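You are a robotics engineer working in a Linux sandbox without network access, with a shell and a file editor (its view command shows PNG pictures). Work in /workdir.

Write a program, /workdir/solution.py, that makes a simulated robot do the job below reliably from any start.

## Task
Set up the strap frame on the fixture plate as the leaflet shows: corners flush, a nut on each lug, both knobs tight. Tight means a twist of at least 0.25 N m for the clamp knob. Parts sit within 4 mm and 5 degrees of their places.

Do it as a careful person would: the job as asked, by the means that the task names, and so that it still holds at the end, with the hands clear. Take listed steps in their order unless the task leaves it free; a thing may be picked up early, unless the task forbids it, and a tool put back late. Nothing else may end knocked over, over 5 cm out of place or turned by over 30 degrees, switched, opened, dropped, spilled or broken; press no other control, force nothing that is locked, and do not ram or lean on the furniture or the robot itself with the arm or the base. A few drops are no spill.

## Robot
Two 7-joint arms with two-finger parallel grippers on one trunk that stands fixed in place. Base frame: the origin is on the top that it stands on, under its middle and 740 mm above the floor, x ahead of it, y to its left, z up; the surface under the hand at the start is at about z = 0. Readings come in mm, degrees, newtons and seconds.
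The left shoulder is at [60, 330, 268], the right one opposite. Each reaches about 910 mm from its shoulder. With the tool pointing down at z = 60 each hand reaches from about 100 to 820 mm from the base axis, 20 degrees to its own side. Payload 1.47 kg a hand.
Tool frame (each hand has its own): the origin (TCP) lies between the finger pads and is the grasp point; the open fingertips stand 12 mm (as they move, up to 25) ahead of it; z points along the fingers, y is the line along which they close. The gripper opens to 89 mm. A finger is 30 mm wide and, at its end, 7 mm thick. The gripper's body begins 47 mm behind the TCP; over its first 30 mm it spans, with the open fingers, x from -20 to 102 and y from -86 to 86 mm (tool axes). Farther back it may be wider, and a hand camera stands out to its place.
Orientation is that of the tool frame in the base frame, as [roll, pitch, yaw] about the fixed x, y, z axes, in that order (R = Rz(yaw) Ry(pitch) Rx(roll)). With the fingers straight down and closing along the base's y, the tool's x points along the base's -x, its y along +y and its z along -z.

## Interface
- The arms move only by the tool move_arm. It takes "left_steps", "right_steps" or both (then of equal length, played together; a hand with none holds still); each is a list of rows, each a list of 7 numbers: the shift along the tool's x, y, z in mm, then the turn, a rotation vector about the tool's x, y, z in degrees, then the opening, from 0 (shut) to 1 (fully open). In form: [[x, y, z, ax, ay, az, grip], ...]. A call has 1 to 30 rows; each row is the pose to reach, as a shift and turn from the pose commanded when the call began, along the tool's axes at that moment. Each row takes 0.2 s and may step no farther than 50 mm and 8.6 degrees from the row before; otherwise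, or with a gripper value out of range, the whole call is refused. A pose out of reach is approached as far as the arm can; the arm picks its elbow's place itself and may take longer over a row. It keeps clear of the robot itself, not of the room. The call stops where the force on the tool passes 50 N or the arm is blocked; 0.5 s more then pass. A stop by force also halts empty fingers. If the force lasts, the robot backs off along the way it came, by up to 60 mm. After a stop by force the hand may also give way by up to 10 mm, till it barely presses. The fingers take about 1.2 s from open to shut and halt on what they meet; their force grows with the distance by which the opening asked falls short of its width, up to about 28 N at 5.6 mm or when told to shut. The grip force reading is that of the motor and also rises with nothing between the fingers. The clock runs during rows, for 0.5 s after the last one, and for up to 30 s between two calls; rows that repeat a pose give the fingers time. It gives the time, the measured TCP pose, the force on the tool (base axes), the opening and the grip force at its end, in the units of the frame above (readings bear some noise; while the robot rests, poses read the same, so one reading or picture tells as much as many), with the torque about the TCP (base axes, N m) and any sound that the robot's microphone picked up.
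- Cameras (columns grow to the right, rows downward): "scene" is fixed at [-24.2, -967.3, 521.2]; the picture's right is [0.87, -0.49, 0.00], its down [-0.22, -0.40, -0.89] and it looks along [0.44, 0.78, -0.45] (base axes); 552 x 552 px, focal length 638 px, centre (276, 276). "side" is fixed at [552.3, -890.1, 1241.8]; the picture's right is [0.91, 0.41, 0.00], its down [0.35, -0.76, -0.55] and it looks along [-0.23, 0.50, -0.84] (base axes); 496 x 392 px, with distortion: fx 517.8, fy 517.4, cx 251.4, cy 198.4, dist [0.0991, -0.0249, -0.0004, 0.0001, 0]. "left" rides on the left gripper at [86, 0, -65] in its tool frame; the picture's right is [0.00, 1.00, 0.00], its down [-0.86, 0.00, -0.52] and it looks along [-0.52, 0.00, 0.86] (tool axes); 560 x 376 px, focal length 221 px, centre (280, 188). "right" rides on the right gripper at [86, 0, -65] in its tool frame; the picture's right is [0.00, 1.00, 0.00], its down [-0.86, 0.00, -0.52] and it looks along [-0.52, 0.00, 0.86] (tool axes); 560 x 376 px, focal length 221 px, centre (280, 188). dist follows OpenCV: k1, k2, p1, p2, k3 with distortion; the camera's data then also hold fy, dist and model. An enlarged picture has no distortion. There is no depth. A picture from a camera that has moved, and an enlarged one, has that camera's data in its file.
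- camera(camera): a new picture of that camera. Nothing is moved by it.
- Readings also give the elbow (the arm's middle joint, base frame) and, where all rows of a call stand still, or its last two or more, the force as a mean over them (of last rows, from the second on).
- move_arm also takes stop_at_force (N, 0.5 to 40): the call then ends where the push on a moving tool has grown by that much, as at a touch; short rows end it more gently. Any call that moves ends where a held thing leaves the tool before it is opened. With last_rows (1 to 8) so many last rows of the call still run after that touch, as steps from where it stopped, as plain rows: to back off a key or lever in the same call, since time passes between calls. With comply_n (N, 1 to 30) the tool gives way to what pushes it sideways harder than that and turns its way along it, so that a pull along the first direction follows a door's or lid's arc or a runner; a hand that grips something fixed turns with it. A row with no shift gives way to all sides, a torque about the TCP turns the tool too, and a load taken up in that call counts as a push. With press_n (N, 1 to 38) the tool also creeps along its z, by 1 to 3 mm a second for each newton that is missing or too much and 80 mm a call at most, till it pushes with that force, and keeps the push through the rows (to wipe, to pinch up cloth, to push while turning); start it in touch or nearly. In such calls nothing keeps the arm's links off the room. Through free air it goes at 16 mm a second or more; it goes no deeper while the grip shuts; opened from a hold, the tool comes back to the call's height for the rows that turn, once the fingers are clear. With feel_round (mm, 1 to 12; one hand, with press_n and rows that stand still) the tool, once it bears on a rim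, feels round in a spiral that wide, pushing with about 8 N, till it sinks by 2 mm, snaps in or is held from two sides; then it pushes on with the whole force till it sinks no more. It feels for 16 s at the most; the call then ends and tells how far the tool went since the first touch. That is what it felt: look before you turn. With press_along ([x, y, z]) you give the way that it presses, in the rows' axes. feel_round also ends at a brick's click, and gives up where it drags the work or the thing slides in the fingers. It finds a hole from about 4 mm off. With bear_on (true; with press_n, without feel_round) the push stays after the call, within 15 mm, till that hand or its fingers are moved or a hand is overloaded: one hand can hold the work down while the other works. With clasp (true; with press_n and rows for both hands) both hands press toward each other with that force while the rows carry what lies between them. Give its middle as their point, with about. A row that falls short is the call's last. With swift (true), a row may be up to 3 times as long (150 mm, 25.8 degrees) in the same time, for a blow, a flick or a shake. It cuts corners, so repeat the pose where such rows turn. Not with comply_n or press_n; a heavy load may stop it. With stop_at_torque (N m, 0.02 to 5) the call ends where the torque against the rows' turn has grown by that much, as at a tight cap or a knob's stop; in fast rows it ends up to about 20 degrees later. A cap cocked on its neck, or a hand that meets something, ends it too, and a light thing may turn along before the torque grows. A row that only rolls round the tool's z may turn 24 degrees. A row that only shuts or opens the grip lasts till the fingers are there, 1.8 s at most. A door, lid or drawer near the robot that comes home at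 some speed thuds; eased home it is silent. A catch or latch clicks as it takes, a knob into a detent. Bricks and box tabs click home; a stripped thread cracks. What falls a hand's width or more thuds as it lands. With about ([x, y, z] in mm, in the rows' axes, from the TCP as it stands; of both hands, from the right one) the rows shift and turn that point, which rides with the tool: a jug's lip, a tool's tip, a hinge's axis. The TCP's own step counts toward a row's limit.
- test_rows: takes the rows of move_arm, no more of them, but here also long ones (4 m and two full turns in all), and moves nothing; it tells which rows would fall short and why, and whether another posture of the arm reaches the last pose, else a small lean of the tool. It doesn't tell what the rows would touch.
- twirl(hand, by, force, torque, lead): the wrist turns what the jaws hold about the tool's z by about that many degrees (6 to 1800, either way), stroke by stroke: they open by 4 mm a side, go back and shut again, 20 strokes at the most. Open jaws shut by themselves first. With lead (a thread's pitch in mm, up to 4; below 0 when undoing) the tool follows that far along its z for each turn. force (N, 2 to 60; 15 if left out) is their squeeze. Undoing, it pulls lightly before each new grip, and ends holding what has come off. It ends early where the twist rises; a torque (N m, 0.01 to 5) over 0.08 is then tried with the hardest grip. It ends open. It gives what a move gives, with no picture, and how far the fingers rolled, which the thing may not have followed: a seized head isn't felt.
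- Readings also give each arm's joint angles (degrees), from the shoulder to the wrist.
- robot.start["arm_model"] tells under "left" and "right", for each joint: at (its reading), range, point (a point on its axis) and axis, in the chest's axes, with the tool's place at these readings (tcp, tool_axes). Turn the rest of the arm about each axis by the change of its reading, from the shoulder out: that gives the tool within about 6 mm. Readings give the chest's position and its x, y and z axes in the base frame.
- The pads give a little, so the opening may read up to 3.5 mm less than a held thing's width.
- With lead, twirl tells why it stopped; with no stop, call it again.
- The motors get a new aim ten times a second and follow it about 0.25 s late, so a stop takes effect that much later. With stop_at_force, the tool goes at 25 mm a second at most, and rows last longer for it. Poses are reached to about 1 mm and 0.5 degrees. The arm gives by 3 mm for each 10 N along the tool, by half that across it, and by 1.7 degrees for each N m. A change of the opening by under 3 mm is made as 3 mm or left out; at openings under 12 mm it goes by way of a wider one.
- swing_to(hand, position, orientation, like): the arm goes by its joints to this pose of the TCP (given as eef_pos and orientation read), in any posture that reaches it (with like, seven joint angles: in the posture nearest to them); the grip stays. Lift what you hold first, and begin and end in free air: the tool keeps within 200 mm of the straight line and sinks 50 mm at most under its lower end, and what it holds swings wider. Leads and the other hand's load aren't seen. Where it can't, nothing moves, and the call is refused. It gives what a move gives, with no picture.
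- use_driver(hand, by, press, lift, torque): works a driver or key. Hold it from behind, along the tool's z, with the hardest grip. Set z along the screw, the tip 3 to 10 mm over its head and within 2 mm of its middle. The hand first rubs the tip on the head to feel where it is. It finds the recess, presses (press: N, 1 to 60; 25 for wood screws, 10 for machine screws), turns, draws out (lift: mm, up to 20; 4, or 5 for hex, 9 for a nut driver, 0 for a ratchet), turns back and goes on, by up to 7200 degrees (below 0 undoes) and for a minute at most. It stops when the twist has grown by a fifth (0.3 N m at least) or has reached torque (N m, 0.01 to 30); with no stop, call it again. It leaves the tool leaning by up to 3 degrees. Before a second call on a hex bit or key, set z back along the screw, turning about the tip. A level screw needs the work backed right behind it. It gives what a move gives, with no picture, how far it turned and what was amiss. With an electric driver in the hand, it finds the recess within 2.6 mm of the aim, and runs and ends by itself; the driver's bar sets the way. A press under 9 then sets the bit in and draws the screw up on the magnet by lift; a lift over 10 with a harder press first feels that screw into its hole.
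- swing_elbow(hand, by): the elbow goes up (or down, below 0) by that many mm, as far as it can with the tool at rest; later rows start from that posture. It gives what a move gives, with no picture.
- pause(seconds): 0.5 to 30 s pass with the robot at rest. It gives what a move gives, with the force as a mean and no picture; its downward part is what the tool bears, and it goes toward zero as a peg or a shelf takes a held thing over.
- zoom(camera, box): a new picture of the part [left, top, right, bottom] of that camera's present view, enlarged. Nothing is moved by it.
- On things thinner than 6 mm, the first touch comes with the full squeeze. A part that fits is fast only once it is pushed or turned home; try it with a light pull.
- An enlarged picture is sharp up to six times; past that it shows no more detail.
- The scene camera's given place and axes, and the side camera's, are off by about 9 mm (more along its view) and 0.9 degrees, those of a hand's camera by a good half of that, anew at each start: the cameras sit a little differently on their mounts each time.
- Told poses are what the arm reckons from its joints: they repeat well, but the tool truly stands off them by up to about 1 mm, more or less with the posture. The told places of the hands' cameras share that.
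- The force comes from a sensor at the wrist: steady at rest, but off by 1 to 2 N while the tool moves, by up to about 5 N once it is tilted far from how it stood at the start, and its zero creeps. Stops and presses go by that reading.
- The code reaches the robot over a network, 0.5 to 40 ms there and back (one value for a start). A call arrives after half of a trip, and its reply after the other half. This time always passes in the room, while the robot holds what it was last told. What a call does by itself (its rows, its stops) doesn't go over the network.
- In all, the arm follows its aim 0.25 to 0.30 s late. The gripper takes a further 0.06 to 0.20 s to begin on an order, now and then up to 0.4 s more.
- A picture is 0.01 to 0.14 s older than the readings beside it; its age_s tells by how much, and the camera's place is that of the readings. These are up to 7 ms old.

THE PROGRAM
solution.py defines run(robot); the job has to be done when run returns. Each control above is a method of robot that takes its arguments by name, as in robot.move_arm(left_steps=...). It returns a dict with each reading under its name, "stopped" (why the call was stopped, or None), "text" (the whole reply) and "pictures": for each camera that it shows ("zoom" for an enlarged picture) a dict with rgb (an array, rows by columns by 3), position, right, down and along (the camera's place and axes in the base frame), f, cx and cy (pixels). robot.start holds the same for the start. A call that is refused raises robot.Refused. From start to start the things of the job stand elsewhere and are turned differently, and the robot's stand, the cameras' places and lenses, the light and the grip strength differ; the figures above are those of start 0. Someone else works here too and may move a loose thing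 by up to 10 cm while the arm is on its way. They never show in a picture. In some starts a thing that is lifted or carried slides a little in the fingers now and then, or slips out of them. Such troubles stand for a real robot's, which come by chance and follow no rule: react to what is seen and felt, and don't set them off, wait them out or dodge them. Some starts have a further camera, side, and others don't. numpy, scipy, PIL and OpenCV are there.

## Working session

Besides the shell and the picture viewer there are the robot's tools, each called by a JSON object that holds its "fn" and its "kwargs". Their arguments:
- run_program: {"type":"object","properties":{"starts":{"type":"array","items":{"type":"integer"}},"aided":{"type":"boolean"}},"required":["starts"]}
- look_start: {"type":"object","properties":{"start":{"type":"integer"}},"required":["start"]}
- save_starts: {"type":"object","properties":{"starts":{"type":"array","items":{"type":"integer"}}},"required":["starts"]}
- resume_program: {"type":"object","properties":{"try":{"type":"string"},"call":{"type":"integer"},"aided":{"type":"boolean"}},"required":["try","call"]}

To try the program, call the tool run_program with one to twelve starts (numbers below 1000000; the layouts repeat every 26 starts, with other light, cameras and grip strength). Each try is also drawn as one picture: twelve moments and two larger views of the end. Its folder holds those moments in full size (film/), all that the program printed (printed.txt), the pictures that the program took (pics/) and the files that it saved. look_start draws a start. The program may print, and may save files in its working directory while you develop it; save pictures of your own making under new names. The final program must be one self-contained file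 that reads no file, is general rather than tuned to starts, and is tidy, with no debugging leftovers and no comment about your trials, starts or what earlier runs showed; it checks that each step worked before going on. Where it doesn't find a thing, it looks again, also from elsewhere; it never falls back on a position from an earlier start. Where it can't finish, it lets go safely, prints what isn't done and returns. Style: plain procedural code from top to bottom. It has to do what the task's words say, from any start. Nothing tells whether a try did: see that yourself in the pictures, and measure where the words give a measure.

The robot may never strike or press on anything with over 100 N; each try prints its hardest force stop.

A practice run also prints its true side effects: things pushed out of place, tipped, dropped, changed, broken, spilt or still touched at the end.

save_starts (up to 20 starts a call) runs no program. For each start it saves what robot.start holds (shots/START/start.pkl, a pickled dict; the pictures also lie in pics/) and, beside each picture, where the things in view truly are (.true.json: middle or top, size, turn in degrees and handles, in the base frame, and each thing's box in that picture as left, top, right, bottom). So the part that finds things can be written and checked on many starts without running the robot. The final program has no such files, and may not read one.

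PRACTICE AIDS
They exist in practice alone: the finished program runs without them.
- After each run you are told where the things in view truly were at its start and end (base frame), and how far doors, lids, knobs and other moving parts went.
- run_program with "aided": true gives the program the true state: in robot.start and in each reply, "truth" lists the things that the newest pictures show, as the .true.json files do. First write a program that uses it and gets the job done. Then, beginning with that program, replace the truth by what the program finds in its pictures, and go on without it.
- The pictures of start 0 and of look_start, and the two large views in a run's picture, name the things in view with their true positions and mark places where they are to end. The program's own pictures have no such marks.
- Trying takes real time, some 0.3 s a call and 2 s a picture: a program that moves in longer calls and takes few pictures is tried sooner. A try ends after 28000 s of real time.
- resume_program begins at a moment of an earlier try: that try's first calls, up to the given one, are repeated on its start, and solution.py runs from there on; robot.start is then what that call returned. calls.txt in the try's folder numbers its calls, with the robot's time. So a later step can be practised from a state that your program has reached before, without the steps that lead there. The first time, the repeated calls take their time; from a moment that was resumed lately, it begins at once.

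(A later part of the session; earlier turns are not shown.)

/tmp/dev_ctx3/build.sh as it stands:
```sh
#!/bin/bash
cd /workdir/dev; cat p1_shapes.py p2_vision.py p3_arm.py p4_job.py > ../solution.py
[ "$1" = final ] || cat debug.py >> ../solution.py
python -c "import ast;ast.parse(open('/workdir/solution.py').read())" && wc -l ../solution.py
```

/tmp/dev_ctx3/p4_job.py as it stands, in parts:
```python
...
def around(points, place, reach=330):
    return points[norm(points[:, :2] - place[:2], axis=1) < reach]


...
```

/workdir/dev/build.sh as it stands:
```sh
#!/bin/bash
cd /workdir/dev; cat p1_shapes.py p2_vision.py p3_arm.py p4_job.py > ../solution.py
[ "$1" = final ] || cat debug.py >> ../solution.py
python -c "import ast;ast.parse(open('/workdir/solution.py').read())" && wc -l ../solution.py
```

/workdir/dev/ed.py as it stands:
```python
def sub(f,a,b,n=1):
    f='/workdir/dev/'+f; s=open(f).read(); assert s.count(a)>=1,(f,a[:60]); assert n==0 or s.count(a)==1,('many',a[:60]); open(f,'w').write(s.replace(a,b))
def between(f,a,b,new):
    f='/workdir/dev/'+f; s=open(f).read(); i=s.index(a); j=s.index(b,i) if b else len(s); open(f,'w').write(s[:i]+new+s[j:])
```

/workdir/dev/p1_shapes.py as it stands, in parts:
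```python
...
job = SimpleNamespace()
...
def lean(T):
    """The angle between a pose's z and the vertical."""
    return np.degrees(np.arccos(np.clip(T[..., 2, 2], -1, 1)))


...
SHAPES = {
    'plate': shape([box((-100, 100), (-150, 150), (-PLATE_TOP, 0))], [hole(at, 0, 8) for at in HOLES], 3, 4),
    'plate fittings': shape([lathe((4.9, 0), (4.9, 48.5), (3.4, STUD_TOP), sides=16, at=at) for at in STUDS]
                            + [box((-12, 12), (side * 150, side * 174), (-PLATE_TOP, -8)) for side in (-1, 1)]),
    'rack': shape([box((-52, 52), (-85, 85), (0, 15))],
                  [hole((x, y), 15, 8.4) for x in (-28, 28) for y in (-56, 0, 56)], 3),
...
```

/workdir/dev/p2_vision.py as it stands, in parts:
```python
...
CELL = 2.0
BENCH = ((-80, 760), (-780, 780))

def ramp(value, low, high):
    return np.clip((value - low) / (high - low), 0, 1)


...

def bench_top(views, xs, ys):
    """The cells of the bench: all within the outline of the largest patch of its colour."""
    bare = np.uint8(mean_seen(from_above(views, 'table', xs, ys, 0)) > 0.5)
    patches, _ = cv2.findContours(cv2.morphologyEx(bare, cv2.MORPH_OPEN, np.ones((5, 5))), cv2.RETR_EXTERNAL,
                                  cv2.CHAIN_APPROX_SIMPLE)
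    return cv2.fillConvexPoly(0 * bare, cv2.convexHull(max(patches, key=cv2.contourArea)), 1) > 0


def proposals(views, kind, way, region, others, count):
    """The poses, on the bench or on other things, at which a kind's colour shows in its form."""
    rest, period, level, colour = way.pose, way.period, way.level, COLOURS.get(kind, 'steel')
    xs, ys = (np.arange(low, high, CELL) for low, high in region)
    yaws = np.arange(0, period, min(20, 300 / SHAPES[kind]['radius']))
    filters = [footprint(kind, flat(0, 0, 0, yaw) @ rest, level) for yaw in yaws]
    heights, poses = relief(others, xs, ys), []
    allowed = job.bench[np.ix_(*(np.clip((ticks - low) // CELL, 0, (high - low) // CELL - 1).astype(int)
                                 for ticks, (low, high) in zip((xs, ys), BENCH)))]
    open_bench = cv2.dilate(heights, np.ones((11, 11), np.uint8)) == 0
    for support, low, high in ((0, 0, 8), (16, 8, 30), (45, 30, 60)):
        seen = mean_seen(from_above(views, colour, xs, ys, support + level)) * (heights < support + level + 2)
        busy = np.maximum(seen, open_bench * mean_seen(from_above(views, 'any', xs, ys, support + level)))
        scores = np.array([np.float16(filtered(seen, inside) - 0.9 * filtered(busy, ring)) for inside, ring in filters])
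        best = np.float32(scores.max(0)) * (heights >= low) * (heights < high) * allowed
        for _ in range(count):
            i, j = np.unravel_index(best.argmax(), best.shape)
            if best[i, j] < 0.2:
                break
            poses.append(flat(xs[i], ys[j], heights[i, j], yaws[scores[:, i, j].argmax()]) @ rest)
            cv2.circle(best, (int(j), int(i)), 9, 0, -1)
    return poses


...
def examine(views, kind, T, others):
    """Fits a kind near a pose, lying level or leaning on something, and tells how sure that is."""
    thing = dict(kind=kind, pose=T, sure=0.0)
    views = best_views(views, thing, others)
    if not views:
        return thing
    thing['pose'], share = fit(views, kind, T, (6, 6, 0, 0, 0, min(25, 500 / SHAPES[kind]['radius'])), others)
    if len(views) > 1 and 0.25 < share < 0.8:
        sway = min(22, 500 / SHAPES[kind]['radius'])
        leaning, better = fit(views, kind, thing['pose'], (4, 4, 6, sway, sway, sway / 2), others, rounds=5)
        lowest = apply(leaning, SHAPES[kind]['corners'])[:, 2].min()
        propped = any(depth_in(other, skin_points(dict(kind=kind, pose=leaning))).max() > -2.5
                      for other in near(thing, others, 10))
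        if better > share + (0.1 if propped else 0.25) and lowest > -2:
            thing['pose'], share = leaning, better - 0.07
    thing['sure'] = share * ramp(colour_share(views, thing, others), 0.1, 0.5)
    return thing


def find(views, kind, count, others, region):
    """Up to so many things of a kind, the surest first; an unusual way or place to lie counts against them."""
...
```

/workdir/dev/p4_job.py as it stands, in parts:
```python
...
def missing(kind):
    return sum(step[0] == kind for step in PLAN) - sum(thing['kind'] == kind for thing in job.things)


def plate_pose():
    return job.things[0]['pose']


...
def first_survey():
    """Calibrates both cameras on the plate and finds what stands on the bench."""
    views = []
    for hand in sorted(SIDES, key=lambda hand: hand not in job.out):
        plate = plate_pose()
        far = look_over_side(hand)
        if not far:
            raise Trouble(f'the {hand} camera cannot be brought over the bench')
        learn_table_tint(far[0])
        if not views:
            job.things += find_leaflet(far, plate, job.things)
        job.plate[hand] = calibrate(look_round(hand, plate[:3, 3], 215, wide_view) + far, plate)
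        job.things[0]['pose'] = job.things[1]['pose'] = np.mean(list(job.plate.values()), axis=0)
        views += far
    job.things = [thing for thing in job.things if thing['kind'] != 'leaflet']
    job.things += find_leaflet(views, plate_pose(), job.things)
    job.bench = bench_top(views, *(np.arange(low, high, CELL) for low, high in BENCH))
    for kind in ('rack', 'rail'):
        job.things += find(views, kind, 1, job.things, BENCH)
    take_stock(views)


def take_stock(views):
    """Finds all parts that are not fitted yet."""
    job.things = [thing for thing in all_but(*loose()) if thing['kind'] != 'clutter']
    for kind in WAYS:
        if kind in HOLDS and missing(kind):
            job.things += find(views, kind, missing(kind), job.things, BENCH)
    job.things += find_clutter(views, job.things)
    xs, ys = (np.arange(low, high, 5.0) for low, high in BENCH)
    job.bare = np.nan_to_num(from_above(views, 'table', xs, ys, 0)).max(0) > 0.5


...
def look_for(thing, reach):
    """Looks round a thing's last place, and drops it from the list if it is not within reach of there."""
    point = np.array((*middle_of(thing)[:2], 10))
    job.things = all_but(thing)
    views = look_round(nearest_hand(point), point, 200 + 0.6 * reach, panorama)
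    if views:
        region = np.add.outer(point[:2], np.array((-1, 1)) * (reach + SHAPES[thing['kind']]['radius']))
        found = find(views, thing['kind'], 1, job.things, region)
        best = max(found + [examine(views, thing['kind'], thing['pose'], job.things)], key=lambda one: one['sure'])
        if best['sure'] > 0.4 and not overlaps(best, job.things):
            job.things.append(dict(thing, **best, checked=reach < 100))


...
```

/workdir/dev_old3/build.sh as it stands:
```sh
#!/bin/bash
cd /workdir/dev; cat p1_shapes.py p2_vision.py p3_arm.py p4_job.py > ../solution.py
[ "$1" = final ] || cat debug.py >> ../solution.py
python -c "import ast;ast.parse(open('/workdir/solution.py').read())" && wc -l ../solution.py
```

```bash
cd /workdir; sed -n 330,700p dev/p4_job.py; cat dev/debug.py; cat dev/t_find.py dev/t_lib.py dev/log.sh dev/ed.py
```

```text
def sight(hand, thing, start, spread):
    """Corrects a lying thing's pose from a new picture. Gives its twin pose start, corrected likewise."""
    kind, others, view = thing['kind'], all_but(thing), close_view(hand, thing, 6 + 2 * spread)
    sway = min(15, 70 * spread / SHAPES[kind]['radius'])
    T, share = fit([view], kind, thing['pose'], (spread, spread, 0, 0, 0, sway), others)
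    if spread > 2:
        moved, better = fit([view], kind, T, (22, 22, 0, 0, 0, 2 * sway), others, rounds=6)
        T, share = (moved, better) if better > share + 0.1 else (T, share)
    if share < 0.3 or colour_share([view], dict(thing, pose=T), others) < 0.15:
        raise lost(thing, f'the {kind} is not where it was')
    corrected, thing['pose'] = T @ inv(thing['pose']) @ start, T
    spins = len(twins(kind, T)) > 6 and lean(T) % 180 < 5
    return pose(corrected[:3, 3], (start if spins else corrected)[:3, :3])


def take(thing, plan):
    """From overhead, grips a thing as planned."""
    hand, kind, wide = plan.hand, thing['kind'], max(plan.pick.opening, 45)
    set_grip(hand, wide)
    start = sight(hand, thing, plan.pick.pose, 5)
    if apart(start, plan.pick.pose)[0] > 8:
        raise Trouble(f'the {kind} has been moved')
    boxes, points = finger_boxes(wide, wide) + BODY_BOXES, obstacles()
    height = next((up for up in range(25, 95, 5) if clearance(backed(start @ plan.grip, up), boxes, points) > 11), 95)
    move(hand, backed(start @ plan.grip, height))
    at = sight(hand, thing, start, 2) @ plan.grip
    job.opening[hand] = plan.pick.opening
    move(hand, backed(at, height), backed(at, height))
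    feel(hand, at, 4)
    if tool(hand)[2, 3] - at[2, 3] > 2.5:
        raise lost(thing, f'the fingers met something on their way down to the {kind}')
    set_grip(hand, 0)
    if not max(plan.width - 4.5, 0.6) < job.reading[hand + '_grip_width'] < plan.width + 3:
        set_grip(hand, plan.pick.opening)
        raise lost(thing, f'the fingers did not close on the {kind}')
    off_x, _, off_z = apply(inv(tool(hand)), at[:3, 3])
    thing.update(in_hand=flat(off_x, 0, off_z) @ inv(plan.grip), width=plan.width)
    thing['pose'], job.held = tool(hand) @ thing['in_hand'], thing


def pick_up(thing, plan):
    come_over(plan.hand, plan.pick.pose @ plan.grip)
    take(thing, plan)
    rise(plan.hand)


def check_hold(hand):
    """Looks at how the load sits in the fingers. Tells whether it is clearly seen there."""
    thing, at = job.held, tool(hand)
    kind, others, view = thing['kind'], all_but(thing), close_view(hand, thing, 12)
    T, share = fit([view], kind, thing['pose'], (2.5, 1.5, 1, 0.5, 0.5, 0.5), others, at[:3, :3])
    sway = min(12, 400 / SHAPES[kind]['radius'])
    slid, better = fit([view], kind, T, (6, 0.5, 7, 0.3, sway, 0.3), others, at[:3, :3], 5)
    if better > share + 0.12:
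        T, share = slid, better
    if share > 0.3:
        thing.update(pose=T, in_hand=inv(at) @ T)
    return share > 0.3


def let_go(hand, opening):
    job.held = None
    set_grip(hand, opening)
    rise(hand)


def set_down(hand, place):
    """Sets the load on the bench."""
    thing = job.held
    come_over(hand, place.pose @ inv(thing['in_hand']))
    seen = check_hold(hand)
    at = place.pose @ inv(thing['in_hand'])
    if seen:
        move(hand, backed(at, 50), backed(at, 12), step=25)
    feel(hand, backed(at, -4), 3)
    level = seen and lean(place.pose) < 1
    thing.update(pose=pose(np.append(thing['pose'][:2, 3], place.pose[2, 3]), place.pose[:3, :3]),
                 sure=0.6 if level else 0.4, checked=False)
    let_go(hand, place.opening)


def free_hand():
    """Sets down what the hand still holds."""
    thing, (hand,) = job.held, job.out
    rise(hand)
    grip = inv(thing['in_hand'])
    for way in WAYS[thing['kind']]:
        goals = way.slack and reachable(hand, downward(rests(thing, way)(hand, grip), grip, 1 / 30), grip)
        place = goals and roomiest(goals, grip, thing['width'], obstacles(thing), (0, 2.5, 8))
        if place:
            return set_down(hand, place)
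    feel(hand, raised(job.aim[hand], -job.aim[hand][2, 3]), 3)
    thing['sure'] = 0
    let_go(hand, thing['width'] + 12)


def set_aside(thing):
    """Moves a thing, or a neighbour that hems it in, to where it is easier to take."""
    neighbours = sorted(near(thing, loose(), 25), key=lambda other: -depth_in(other, skin_points(thing)).max())
    for mover in [thing] + neighbours:
        plan = plan_set_down(mover)
        if plan:
            pick_up(mover, plan)
            return set_down(plan.hand, plan.place)
    thing.update(failures=thing.get('failures', 0) + 1, sure=0.4, checked=False)
    raise Trouble(f"there is no way to grip the {thing['kind']}")


# ---------------------------------------------------------------- fitting the parts

# How far over its seat a part meets what guides it.
LEAD_IN = {'stop pin': 12, 'locating pin': 14, 'long tube': 30, 'short tube': 25, 'lug': PIN_TOP,
           'nut': PIN_TOP - 6, 'bar': STUD_TOP - 25, 'washer': STUD_TOP - 35, 'knob': STUD_TOP - 40}

# For parts that go down between others: the shifts, lengthwise and outward, at which to try to pass them.
SIDESTEPS = {'long tube': ((0, -2), (0, -4), (0, -6)),
             'short tube': ((0, 0), (1.5, 0), (-1.5, 0), (3, 0), (-3, 0)),
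             'lug': ((0, 1.2), (0, 2.4), (0, 0), (2, 1.5), (-2, 1.5))}
MOVABLE = ('long tube', 'short tube', 'lug', 'nut', 'bar')
TIGHT = 0.4


def plate_seen(hand, views):
    """The plate's pose as this hand sees it now; that takes out the arm's own error."""
    T, share = fit(views, 'plate', job.plate[hand], (2, 2, 1.5, 0.3, 0.3, 0.4), job.things[1:], rounds=2)
    return T if share > 0.4 else job.plate[hand]


def over(hand, T):
    return tool(hand)[2, 3] - T[2, 3]


def lower(hand, T, force):
    """Straight down to the height of a pose. Tells whether the hand got that far."""
    feel(hand, raised(job.aim[hand], T[2, 3] - job.aim[hand][2, 3]), force)
    return over(hand, T) < 4


def seat(hand, place):
    """Lowers the load into its place on the plate."""
    thing, kind = job.held, job.held['kind']
    lead, outward = LEAD_IN[kind], np.sign(place[:3, 1] @ place[:3, 3])
    come_over(hand, raised(job.plate[hand] @ place, lead) @ inv(thing['in_hand']))
    goal = plate_seen(hand, [wide_view(hand)]) @ place
    if not check_hold(hand) or kind == 'knob' and (lean(-thing['in_hand']) > 4 or abs(thing['in_hand'][0, 3]) > 3):
        raise Trouble(f'the {kind} has shifted in the fingers')
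    move(hand, raised(goal, lead + 22) @ inv(thing['in_hand']), step=25)
    for along, aside in SIDESTEPS.get(kind, [(0, 0)] * 3):
        check_hold(hand)
        at, beside = (goal @ flat(along, outward * shift) @ inv(thing['in_hand']) for shift in (0, aside))
        feel(hand, raised(beside, lead + 4), 6)
        centre_on(hand, beside)
        if kind == 'knob':
            lower(hand, at, 6)
            return
        if kind in SIDESTEPS:
            if lower(hand, raised(at, 9 if kind == 'lug' else 2), 7):
                centre_on(hand, at)
                lower(hand, raised(at, -2), 10)
        elif not lower(hand, raised(at, -2), 10):
            move(hand, job.aim[hand], press_n=14, feel_round=4, press_along=(-job.aim[hand][2, :3]).tolist())
        if over(hand, at) < 2.5:
            return
        move(hand, raised(job.aim[hand], lead + 12 - over(hand, at)), step=10)
    raise Trouble(f'the {kind} does not go into its place')


def nearest_twin(thing, goal):
    return min(twins(thing['kind'], goal), key=lambda T: apart(T, thing['pose'])[1])


def nearly_home(thing, goal):
    """Whether a part is on its seat, or a knob on its stud, so that it need not be lifted."""
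    shift = (thing['pose'] - goal)[:3, 3]
    if thing['kind'] == 'knob':
        return norm(shift[:2]) < 5 and lean(thing['pose']) < 12
    return norm(shift[:2]) < (12 if 'tube' in thing['kind'] else 4) and shift[2] < 2.5 and lean(thing['pose']) < 3 and (
        'tube' not in thing['kind'] or apart(nearest_twin(thing, goal), thing['pose'])[1] < 8)


def slide_home(thing, plan, place):
    """Takes a part that is nearly home and brings it there."""
    hand = plan.hand
    come_over(hand, plan.pick.pose @ plan.grip)
    goal = plate_seen(hand, [wide_view(hand)]) @ place
    take(thing, plan)
    if thing['kind'] in MOVABLE:
        home = nearest_twin(thing, goal) @ inv(thing['in_hand'])
        feel(hand, raised(home, over(hand, home) + 1), 8)
        centre_on(hand, home)
        lower(hand, raised(home, -1), 8)


def screw_down(hand, lowest):
    """Runs the knob in the fingers down its stud. Tells whether it has become tight."""
    job.held = None
    for _ in range(5):
        reply = call('twirl', hand=hand, by=1800, force=25, torque=TIGHT, lead=1.5)
        job.aim[hand] = tool(hand)
        if reply['stopped'] or tool(hand)[2, 3] < lowest:
            break
    return 'rose to the torque' in str(reply['stopped'])


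def inspect(views, thing, goal, reach):
    """The pose at which views show a part, at or near its place, and the share of its outline that they show."""
    kind, others = thing['kind'], all_but(thing)
    period, sway = WAYS[kind][0].period, min(10, 100 * reach / SHAPES[kind]['radius'])
    spread = (reach, reach, 0, 0, 0, sway) if 'tube' in kind else (0.7, 0.7, 5, 0, 0, sway)
    T, share = max((fit(views, kind, goal @ flat(0, 0, 0, yaw), spread, others)
                    for yaw in ((0, 20, -20) if period == 60 else (0,))), key=lambda found: found[1])
    return T if kind in MOVABLE else pose(T[:3, 3], goal[:3, :3]), share


def fit_part(step):
    """One go at a step: it fits a part, brings one home that is nearly there, or sets one where it is easier to take."""
    kind, place = PLAN[step]
    thing, goal = choose(kind), plate_pose() @ place
    for other in near(dict(kind=kind, pose=goal), loose(), 5):
        if other is not thing and depth_in(other, skin_points(dict(kind=kind, pose=goal))).max() > -3:
            return set_aside(other)
    there = nearly_home(thing, goal)
    goals = [(0, T) for T in twins(kind, thing['pose'] if there else goal)]
    plan = plan_move(thing, lambda hand, grip: goals, centred=kind == 'knob')
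    if not plan:
        if there and kind == 'knob':
            raise lost(thing, 'the knob on its stud is out of reach')
        return set_aside(thing)
    hand = plan.hand
    if there:
        slide_home(thing, plan, place)
    else:
        pick_up(thing, plan)
        job.shaken = True
        seat(hand, raised(inv(plate_pose()) @ plan.place.pose, plan.place.hover))
        job.shaken = False
    tight = kind != 'knob' or screw_down(hand, (goal @ plan.grip)[2, 3] - 4)
    let_go(hand, plan.place.opening)

    thing['pose'] = goal = plate_seen(hand, [wide_view(hand)]) @ place
    thing['pose'], share = inspect([close_view(hand, thing, 10)], thing, goal, 3)
    if share < 0.35:
        raise lost(thing, f'the {kind} is not to be seen in its place')
    thing['goes'] = thing.get('goes', 0) + 1
    limits = (3, 3.5) if thing['goes'] > 2 else (1.3 if 'tube' in kind else 3, 2)
    if tight and np.less(apart(thing['pose'], goal), limits).all():
        thing.update(step=step, pose=plate_pose() @ place)
    else:
        thing.update(sure=0.6, checked=nearly_home(thing, goal))


def review():
    """Looks at the fitted parts that could have been pushed; one that is out of place counts as loose again."""
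    job.shaken, parts = False, [thing for thing in job.things if 'step' in thing and thing['kind'] in MOVABLE]
    hand = nearest_hand(plate_pose()[:3, 3])
    views = look_round(hand, plate_pose()[:3, 3], 240, panorama) if parts else []
    plate = plate_seen(hand, views)
    for thing in parts if views else ():
        goal = plate @ PLAN[thing['step']][1]
        T, share = inspect(views, thing, goal, 8)
        if share < 0.15 or share > 0.45 and np.greater(apart(T, goal), (2.7, 3.5)).any():
            del thing['step']
            thing.update(pose=T, sure=share * (share > 0.45), checked=nearly_home(dict(thing, pose=T), goal))


def open_steps():
    return [step for step in range(len(PLAN)) if not any(thing.get('step') == step for thing in job.things)]


def complete(last):
    """Works on, in order, till all steps up to this one are done."""
    why = 'a part does not stay in its place'
    for _ in range(20):
        try:
            if job.held:
                free_hand()
            for thing in loose():
                if not thing['sure']:
                    look_for(thing, 170)
            if job.shaken:
                review()
            if min(open_steps(), default=len(PLAN)) > last:
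                return
            fit_part(open_steps()[0])
        except (Trouble, job.robot.Refused) as trouble:
            why = trouble
            print(f'Trying again: {why}.')
    raise Trouble(why)


def run(robot):
    try:
        get_ready(robot)
        find_plate()
        first_survey()
        for step, (kind, _) in enumerate(PLAN):
            job.shaken |= kind in ('bar', 'knob') and kind != PLAN[step - 1][0]
            complete(step)
        review()
    except (Trouble, robot.Refused) as trouble:
        print(f'Stopped: {trouble}.')
    for hand in job.out:
        try:
            if job.held:
                free_hand()
            park(hand)
        except (Trouble, robot.Refused) as trouble:
            print(f'Not cleared away: {trouble}.')
    left = [PLAN[step][0] for step in open_steps()]
    print(f"Not in place: {', '.join(left)}." if left else 'The frame is set up and both knobs are tight.')


# ======== dev only
import time as _time, pickle as _pickle, os as _os, traceback as _tb
np.set_printoptions(suppress=True, linewidth=200, precision=1)
_D = dict(n=0, t0=_time.time(), k=0, depth=0)
def say(*a):
    print('%4d %5.0f' % (_D['n'], _time.time() - _D['t0']), *a, file=open('say.txt', 'a'))
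def _P(T):
    if T is None: return None
    return '[%.1f %.1f %.1f|y%.1f L%.1f]' % (*T[:3, 3], heading(T[:, 1]) - 90, min(lean(T), 180 - lean(T)))
def _keep(tag, obj):
    _D['k'] += 1
    _os.makedirs('d', exist_ok=True)
    _pickle.dump(obj, open('d/%03d_%s.pkl' % (_D['k'], tag), 'wb'))
    return _D['k']
def _slim(views): return [dict(v, cache={}) for v in views]
def _state(): return {k: v for k, v in job.__dict__.items() if k not in ('robot', 'reading')}
class _Spy:
    def __init__(s, robot): s.r, s.start, s.Refused = robot, robot.start, robot.Refused
    def __getattr__(s, name):
        def f(**kw):
            _D['n'] += 1
            try: r = getattr(s.r, name)(**kw)
            except s.Refused as x:
                say('   REFUSED', name, x); raise
            h = kw.get('hand') or ('left' if 'left_steps' in kw else 'right')
            if name == 'test_rows' and 'short' in r['text']: say('   test_rows', r['text'][:300])
            if name in ('move_arm', 'swing_to', 'twirl'):
                opt = {k: v for k, v in kw.items() if not k.endswith('steps') and k not in ('hand', 'position', 'orientation', 'like')}
                say('     ', name[:5], h[0], np.array(r[h + '_eef_pos']), 'F', np.array(r[h + '_contact_force']), 'w', r[h + '_grip_width'], r[h + '_grip_force'], 't%.0f' % r['t'], opt or '', r['stopped'] or '',
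                    np.round(np.array(r[h + '_joint angles']) - kw['like']) if 'like' in kw and np.abs(np.array(r[h + '_joint angles']) - kw['like']).max() > 12 else '')
                if name == 'twirl' or 'feel_round' in kw: say('   TEXT', [l for l in r['text'].split('\n') if not l.startswith(('left_', 'right_', 'chest', 't:'))], r[h + '_moment'], r[h + '_joint angles'])
            return r
        return f
def _wrap(name, after=None, before=None):
    f = globals()[name]
    def g(*a, **kw):
        if before: before(*a, **kw)
        r = f(*a, **kw)
        if after: after(r, *a, **kw)
        return r
    globals()[name] = g
def _fit_after(r, views, kind, T, spread, others=(), axes=np.eye(3), rounds=4):
    import sys
    who = sys._getframe(2).f_code.co_name
    if sys._getframe(3).f_code.co_name != 'find' and who in ('sight', 'check_hold', 'plate_seen', 'inspect', '<genexpr>'):
        m = SHAPES[kind]['middle']
        k = _keep(who, dict(views=_slim(views[:1] if len(views) < 2 else [dict(views[0], rgb=None)]), kind=kind, T0=T, T=r[0], spread=spread, others=[o for o in others if o['kind'] != 'clutter'], axes=axes, share=r[1], tint=job.table_tint))
        say('   fit', k, who, kind, 'share %.2f' % r[1], 'd', axes.T @ (apply(r[0], m) - apply(T, m)), axes.T @ rotvec_of(r[0][:3, :3] @ T[:3, :3].T))
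_wrap('fit', _fit_after)
_wrap('calibrate', lambda r, v, p: say('calibrate', len(v), _P(r), job.camera_fix[v[0]['hand']][:3, 3], _keep('cal', dict(views=_slim(v), plate=p))))
_wrap('take_stock', lambda r, v: say('stock', _keep('stock', dict(views=_slim(v), job=_state(), start={k: x for k, x in job.robot.start.items() if k != 'pictures'})), *['%s %.2f %s;' % (t['kind'], t.get('sure', 1), _P(t['pose'])) for t in job.things if t['kind'] in WAYS and 'step' not in t], sum(t['kind'] == 'clutter' for t in job.things)))
def _find_after(r, views, kind, count, others, region):
    if region is not BENCH:
        say('find', kind, len(views), ['%.2f %s' % (t['sure'], _P(t['pose'])) for t in r], _keep('find', dict(views=_slim(views), kind=kind, others=others, region=region, found=r, job=_state())))
_wrap('find', _find_after)
def _plan_after(r, t, g, centred=False):
    say('plan', t['kind'], _P(t['pose']), '%.0fs' % (_time.time() - _D['tp']), r and '%s cost %.1f w%.0f pick %s -> %s tool %s open %.0f/%.0f hover %.1f' % (r.hand, r.cost, r.width, _P(r.pick.pose @ r.grip), _P(r.place.pose), _P(r.place.pose @ r.grip), r.pick.opening, r.place.opening, r.place.hover), '' if r else _keep('noplan', _state()))
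_wrap('plan_move', _plan_after, lambda *a, **k: _D.update(tp=_time.time()))
_wrap('fit_part', before=lambda k: (say('STEP', k, PLAN[k][0], PLAN[k][1][:2, 3], _keep('step', _state()))))
_wrap('travel', lambda r, h, T: r or say('   NO ROUTE', h, _P(T)))
_init = Trouble.__init__
class _Enough(Exception): pass
def _trouble(s, *a):
    say('TROUBLE', *a); _init(s, *a); _D['troubles'] = _D.get('troubles', 0) + 1
    if _D['troubles'] > _MAX_TROUBLES: raise _Enough
Trouble.__init__ = _trouble
def _survey_before():
    _D['surveys'] = _D.get('surveys', 0) + 1
    if _D['surveys'] > _MAX_SURVEYS: raise _Enough
_wrap('survey', before=_survey_before)
_MAX_TROUBLES, _MAX_SURVEYS = 14, 2
_wrap('settle', before=lambda h, T, r: say('         err', (tool(h) - T)[:3, 3], '%.1f' % apart(tool(h), T)[1]) if not r['stopped'] else None)
_wrap('inspect', lambda r, v, t, g, reach: say('misfit' if reach < 5 else '   review', t['kind'], '%.2f' % r[1], (r[0] - g)[:3, 3], '%.1f' % apart(r[0], g)[1]))
_run = run
def run(robot):
    try: _run(_Spy(robot))
    except _Enough: print('dev limit')
    except Exception:
        say(_tb.format_exc()); raise
    say('END')
_RES = '/workdir/dev/resume.txt'
if _os.path.exists(_RES):
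    import glob as _glob
    _r, _k = open(_RES).read().split()
    def _load(pat): return _pickle.load(open(sorted(_glob.glob(f'/workdir/runs/{_r}/d/{pat}'))[0], 'rb'))
    def get_ready(robot):
        now = dict(robot.start)
        robot.start = dict(_load('*stock*')['start'])
        job.__dict__.update(_load('%03d_step*' % int(_k)), robot=robot, reading=dict(robot.start, **now))
        for hand in SIDES: job.aim[hand] = tool(hand)
        for t in job.things:
            if 'place' in t: t['step'] = min((k for k in range(len(PLAN)) if PLAN[k][0] == t['kind']), key=lambda k: norm((PLAN[k][1] - t['place'])[:2, 3]))
        job.shaken, job.surveys, job.bench = False, 0, getattr(job, 'bench', np.ones((420, 780), bool))
    find_plate = first_survey = lambda: None
exec(open('/workdir/dev/t_off.py').read().split("if __name__")[0])
NAMES={'stop pin':'stop pin','locating pin':'locating pin','long frame tube':'long tube','short frame tube':'short tube','strap lug':'lug','weld nut':'nut','clamp bar':'bar','thick washer':'washer'}
for s in map(int,sys.argv[1:]):
    L,V=load(s); P=flat(*L[0]['plate'])
    t0=time.time()
    things=[dict(kind='plate',pose=P),dict(kind='plate fittings',pose=P),dict(kind='stand',pose=flat(0,0))]+[dict(kind='column',pose=flat(60,y)) for y in(330,-330)]
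    f=[l for l in L if l['tag']=='first'][0]; v=vw(f); v['eye']=v['told']; keep=job.table_tint['left']; learn_table_tint(v); T=spot_plate(v); job.table_tint['left']=keep
    print('START',s,None if T is None else norm((inv(P)@T)[:2,3]).round(),end=' '); t1=time.time()
    lf=find_leaflet(V,P,things); things+=lf
    print(len(lf),end=' ')
    job.bench = bench_top(V, *(np.arange(low, high, CELL) for low, high in BENCH))
    for kind in WAYS:
        n=max(1,sum(k==kind for k,_ in PLAN)); t0=time.time()
        f=find(V,kind,n,things,BENCH); out=[]
        for t in f[:n]:
            tr=[norm(np.array(u['centre'])-middle_of(t)) for u in L[0]['truth'] if NAMES[u['name']]==kind]
            e=min(tr) if tr else -1
            out.append('%.2f'%t['sure']+(' e%.0f'%e if e>2.5 and not(kind in('bar','washer') and e>30) else '')+(' L%.0f'%lean(t['pose']) if lean(t['pose'])>1 else ''))
        things+=f[:n]
        print(kind[:3],*out,'MISSING' if len(f)<n else '',*['X%.2f'%t['sure'] for t in f[n:]],end='; ')
    c=find_clutter(V,things); print('clutter',len(c),round(time.time()-t1),'s')
    things+=c
    pickle.dump(things,open(f'/tmp/things{s}.pkl','wb'))
import sys,pickle,time,os,json,glob
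exec(''.join(open('/workdir/dev/'+f).read() for f in('p1_shapes.py','p2_vision.py','p3_arm.py','p4_job.py')))
from PIL import Image
np.set_printoptions(suppress=True,linewidth=170,precision=2)
exec('def crop'+open('/workdir/dev/t_off.py').read().split('def crop')[1])
def rundir(r): return sorted(glob.glob(f'/workdir/runs/{r}*'))[-1] if not os.path.isdir(f'/workdir/runs/{r}') else f'/workdir/runs/{r}'
def get(r,k):
    f=sorted(glob.glob(rundir(r)+'/d/'+('%03d_*'%k if isinstance(k,int) else '*'+k+'*')))[0]; d=pickle.load(open(f,'rb'))
    if 'job' in d: job.__dict__.update(d['job'])
    if 'things' in d: job.__dict__.update(d)
    for t in getattr(job,'things',[]):
        if 'place' in t: t['step'] = min((k for k in range(len(PLAN)) if PLAN[k][0] == t['kind']), key=lambda k: norm((PLAN[k][1] - t['place'])[:2, 3]))
    if not hasattr(job,'bench'): job.bench=np.ones((420,780),bool)
    if 'tint' in d: job.table_tint=d['tint']
    if 'start' in d: job.robot=SimpleNamespace(start=d['start'])
    return d
def P_(T): return '[%.1f %.1f %.1f|y%.1f L%.1f]' % (*T[:3, 3], heading(T[:, 1]) - 90, lean(T))
def show(r):
    return r and '%s cost %.1f w%.0f pick %s -> %s tool %s open %.0f/%.0f hover %.1f grip %s' % (r.hand, r.cost, r.width, Q_(r.pick.pose @ r.grip), P_(r.place.pose), Q_(r.place.pose @ r.grip), r.pick.opening, r.place.opening, r.place.hover, apply(r.grip,(0,0,finger_reach(r.width))).round(1))
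def Q_(T): return '[%.0f %.0f %.0f|y%.0f L%.0f%s]' % (*T[:3, 3], heading(T[:, 1]) - 90, lean(-T), 'u' if T[2,0]>0 else 'd')
def plan_for(thing,step):
    t=time.time(); goals=[(0,T) for T in twins(thing['kind'],plate_pose()@PLAN[step][1])]
    p=plan_move(thing,lambda h,g:goals,thing['kind']=='knob'); how='fit'; t1=time.time()
    if not p: p=plan_set_down(thing); how='ASIDE'
    print(' ',thing['kind'],P_(thing['pose']),how,'%.0f+%.0fs'%(t1-t,time.time()-t1),show(p),flush=True); return p
#!/bin/bash
# log.sh RUN : events only
grep -v -E "^ *[0-9]+ +[0-9]+ {6,}(move_|swing|err)" /workdir/runs/$1/say.txt | cut -c1-${2:-200}
def sub(f,a,b,n=1):
    f='/workdir/dev/'+f; s=open(f).read(); assert s.count(a)>=1,(f,a[:60]); assert n==0 or s.count(a)==1,('many',a[:60]); open(f,'w').write(s.replace(a,b))
def between(f,a,b,new):
    f='/workdir/dev/'+f; s=open(f).read(); i=s.index(a); j=s.index(b,i) if b else len(s); open(f,'w').write(s[:i]+new+s[j:])
```

```bash
cd /workdir/dev; cat > /tmp/e.py <<'E'
from ed import *
between('p2_vision.py','def bench_top','def proposals','')
between('p2_vision.py',"    allowed = job.bench","    open_bench","")
sub('p2_vision.py'," * (heights < high) * allowed"," * (heights < high)")
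sub('p2_vision.py','''def ramp(value, low, high):''','''def around(point, reach):
    return np.add.outer(point[:2], (-reach, reach))


def ramp(value, low, high):''')
sub('p4_job.py',"    job.bench = bench_top(views, *(np.arange(low, high, CELL) for low, high in BENCH))\n","")
sub('p4_job.py',"find(views, kind, 1, job.things, BENCH)","find(views, kind, 1, job.things, around(plate_pose()[:3, 3], 440))")
sub('p4_job.py',"find(views, kind, missing(kind), job.things, BENCH)","find(views, kind, missing(kind), job.things, (BENCH[0], around(plate_pose()[:3, 3], 600)[1]))")
sub('p4_job.py',"""        region = np.add.outer(point[:2], np.array((-1, 1)) * (reach + SHAPES[thing['kind']]['radius']))
        found = find(views, thing['kind'], 1, job.things, region)""","""        found = find(views, thing['kind'], 1, job.things, around(point, reach + SHAPES[thing['kind']]['radius']))""")
sub('t_find.py',"    job.bench = bench_top(V, *(np.arange(low, high, CELL) for low, high in BENCH))\n","")
sub('t_find.py',"f=find(V,kind,n,things,BENCH)","f=find(V,kind,n,things,around(P[:3,3],440) if kind in('rack','rail') else (BENCH[0],around(P[:3,3],600)[1]))")
sub('t_lib.py',"    if not hasattr(job,'bench'): job.bench=np.ones((420,780),bool)\n","")
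sub('debug.py',"        job.shaken, job.surveys, job.bench = False, 0, getattr(job, 'bench', np.ones((420, 780), bool))\n","        job.shaken, job.surveys = False, 0\n")
sub('debug.py',"    if region is not BENCH:","    if np.ptp(region[1]) < 800:")
E
PYTHONPATH=/workdir/dev python /tmp/e.py; ./build.sh; cd /workdir; export OMP_NUM_THREADS=1; (python dev/t_find.py 0 2 9 > /tmp/f1.txt 2>&1 & python dev/t_find.py 3 6 11 > /tmp/f2.txt 2>&1; wait); cat /tmp/f1.txt /tmp/f2.txt; ls dev/resume.txt
```

```text
1690 ../solution.py
START 0 4.0 1 rac 0.88 ; rai 0.52 ; bar 0.81 0.80 ; kno 0.70 0.70 ; lon 0.69 0.66 ; sto 0.88 0.81 0.81 0.73 ; loc 0.82 0.75 ; lug 0.85 0.79 ; sho 0.65 0.45 ; was 0.87 0.85 ; nut 0.85 0.49 ; clutter 16 42 s
START 2 4.0 1 rac 0.88 ; rai 0.50 ; bar 0.91 0.84 ; kno 0.81 0.78 ; lon 0.55 e5 L11 0.53 ; sto 0.89 0.88 0.85 0.83 ; loc 0.81 0.78 ; lug 0.80 0.77 ; sho 0.81 0.65 ; was 0.86 0.84 ; nut 0.73 0.70 ; clutter 473 35 s
START 9 6.0 1 rac 0.88 ; rai 0.49 ; bar 0.93 0.93 ; kno 0.83 0.77 ; lon 0.64 0.61 ; sto 0.90 0.88 0.86 0.86 ; loc 0.84 0.78 ; lug 0.81 0.79 ; sho 0.78 0.65 ; was 0.85 0.84 ; nut 0.69 0.50 ; clutter 63 39 s
START 3 7.0 1 rac 0.87 ; rai 0.48 ; bar 0.86 0.79 ; kno 0.86 0.81 ; lon 0.70 0.48 ; sto 0.88 0.86 0.79 0.67 L90 ; loc 0.78 0.76 ; lug 0.87 0.79 ; sho 0.63 0.62 ; was 0.86 0.83 ; nut 0.69 0.68 ; clutter 39 41 s
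START 6 3.0 1 rac 0.90 ; rai 0.52 ; bar 0.88 0.85 ; kno 0.83 0.80 ; lon 0.59 e3 0.55 ; sto 0.89 0.86 0.81 0.68 ; loc 0.75 0.74 ; lug 0.78 0.71 ; sho 0.64 0.60 ; was 0.85 0.84 ; nut 0.53 0.49 e229 L90 ; clutter 25 40 s
START 11 1.0 1 rac 0.86 ; rai 0.51 ; bar 0.78 0.63 ; kno 0.79 0.69 ; lon 0.76 0.58 ; sto 0.86 0.80 0.80 0.74 ; loc 0.78 0.76 ; lug 0.80 0.69 ; sho 0.70 0.63 ; was 0.85 0.83 ; nut 0.47 0.43 e4 L90 ; clutter 0 43 sls: cannot access 'dev/resume.txt': No such file or directory
```

```bash
cd /workdir/dev; cat > /tmp/e.py <<'E'
from ed import *
sub('p2_vision.py',"if better > share + (0.1 if propped else 0.25) and lowest > -2:","if better > share + (0.1 if propped else 0.25) and lowest > -2 and abs(lean(leaning) - lean(T)) > 3:")
E
PYTHONPATH=/workdir/dev python /tmp/e.py; ./build.sh
```

```text
1690 ../solution.py
```

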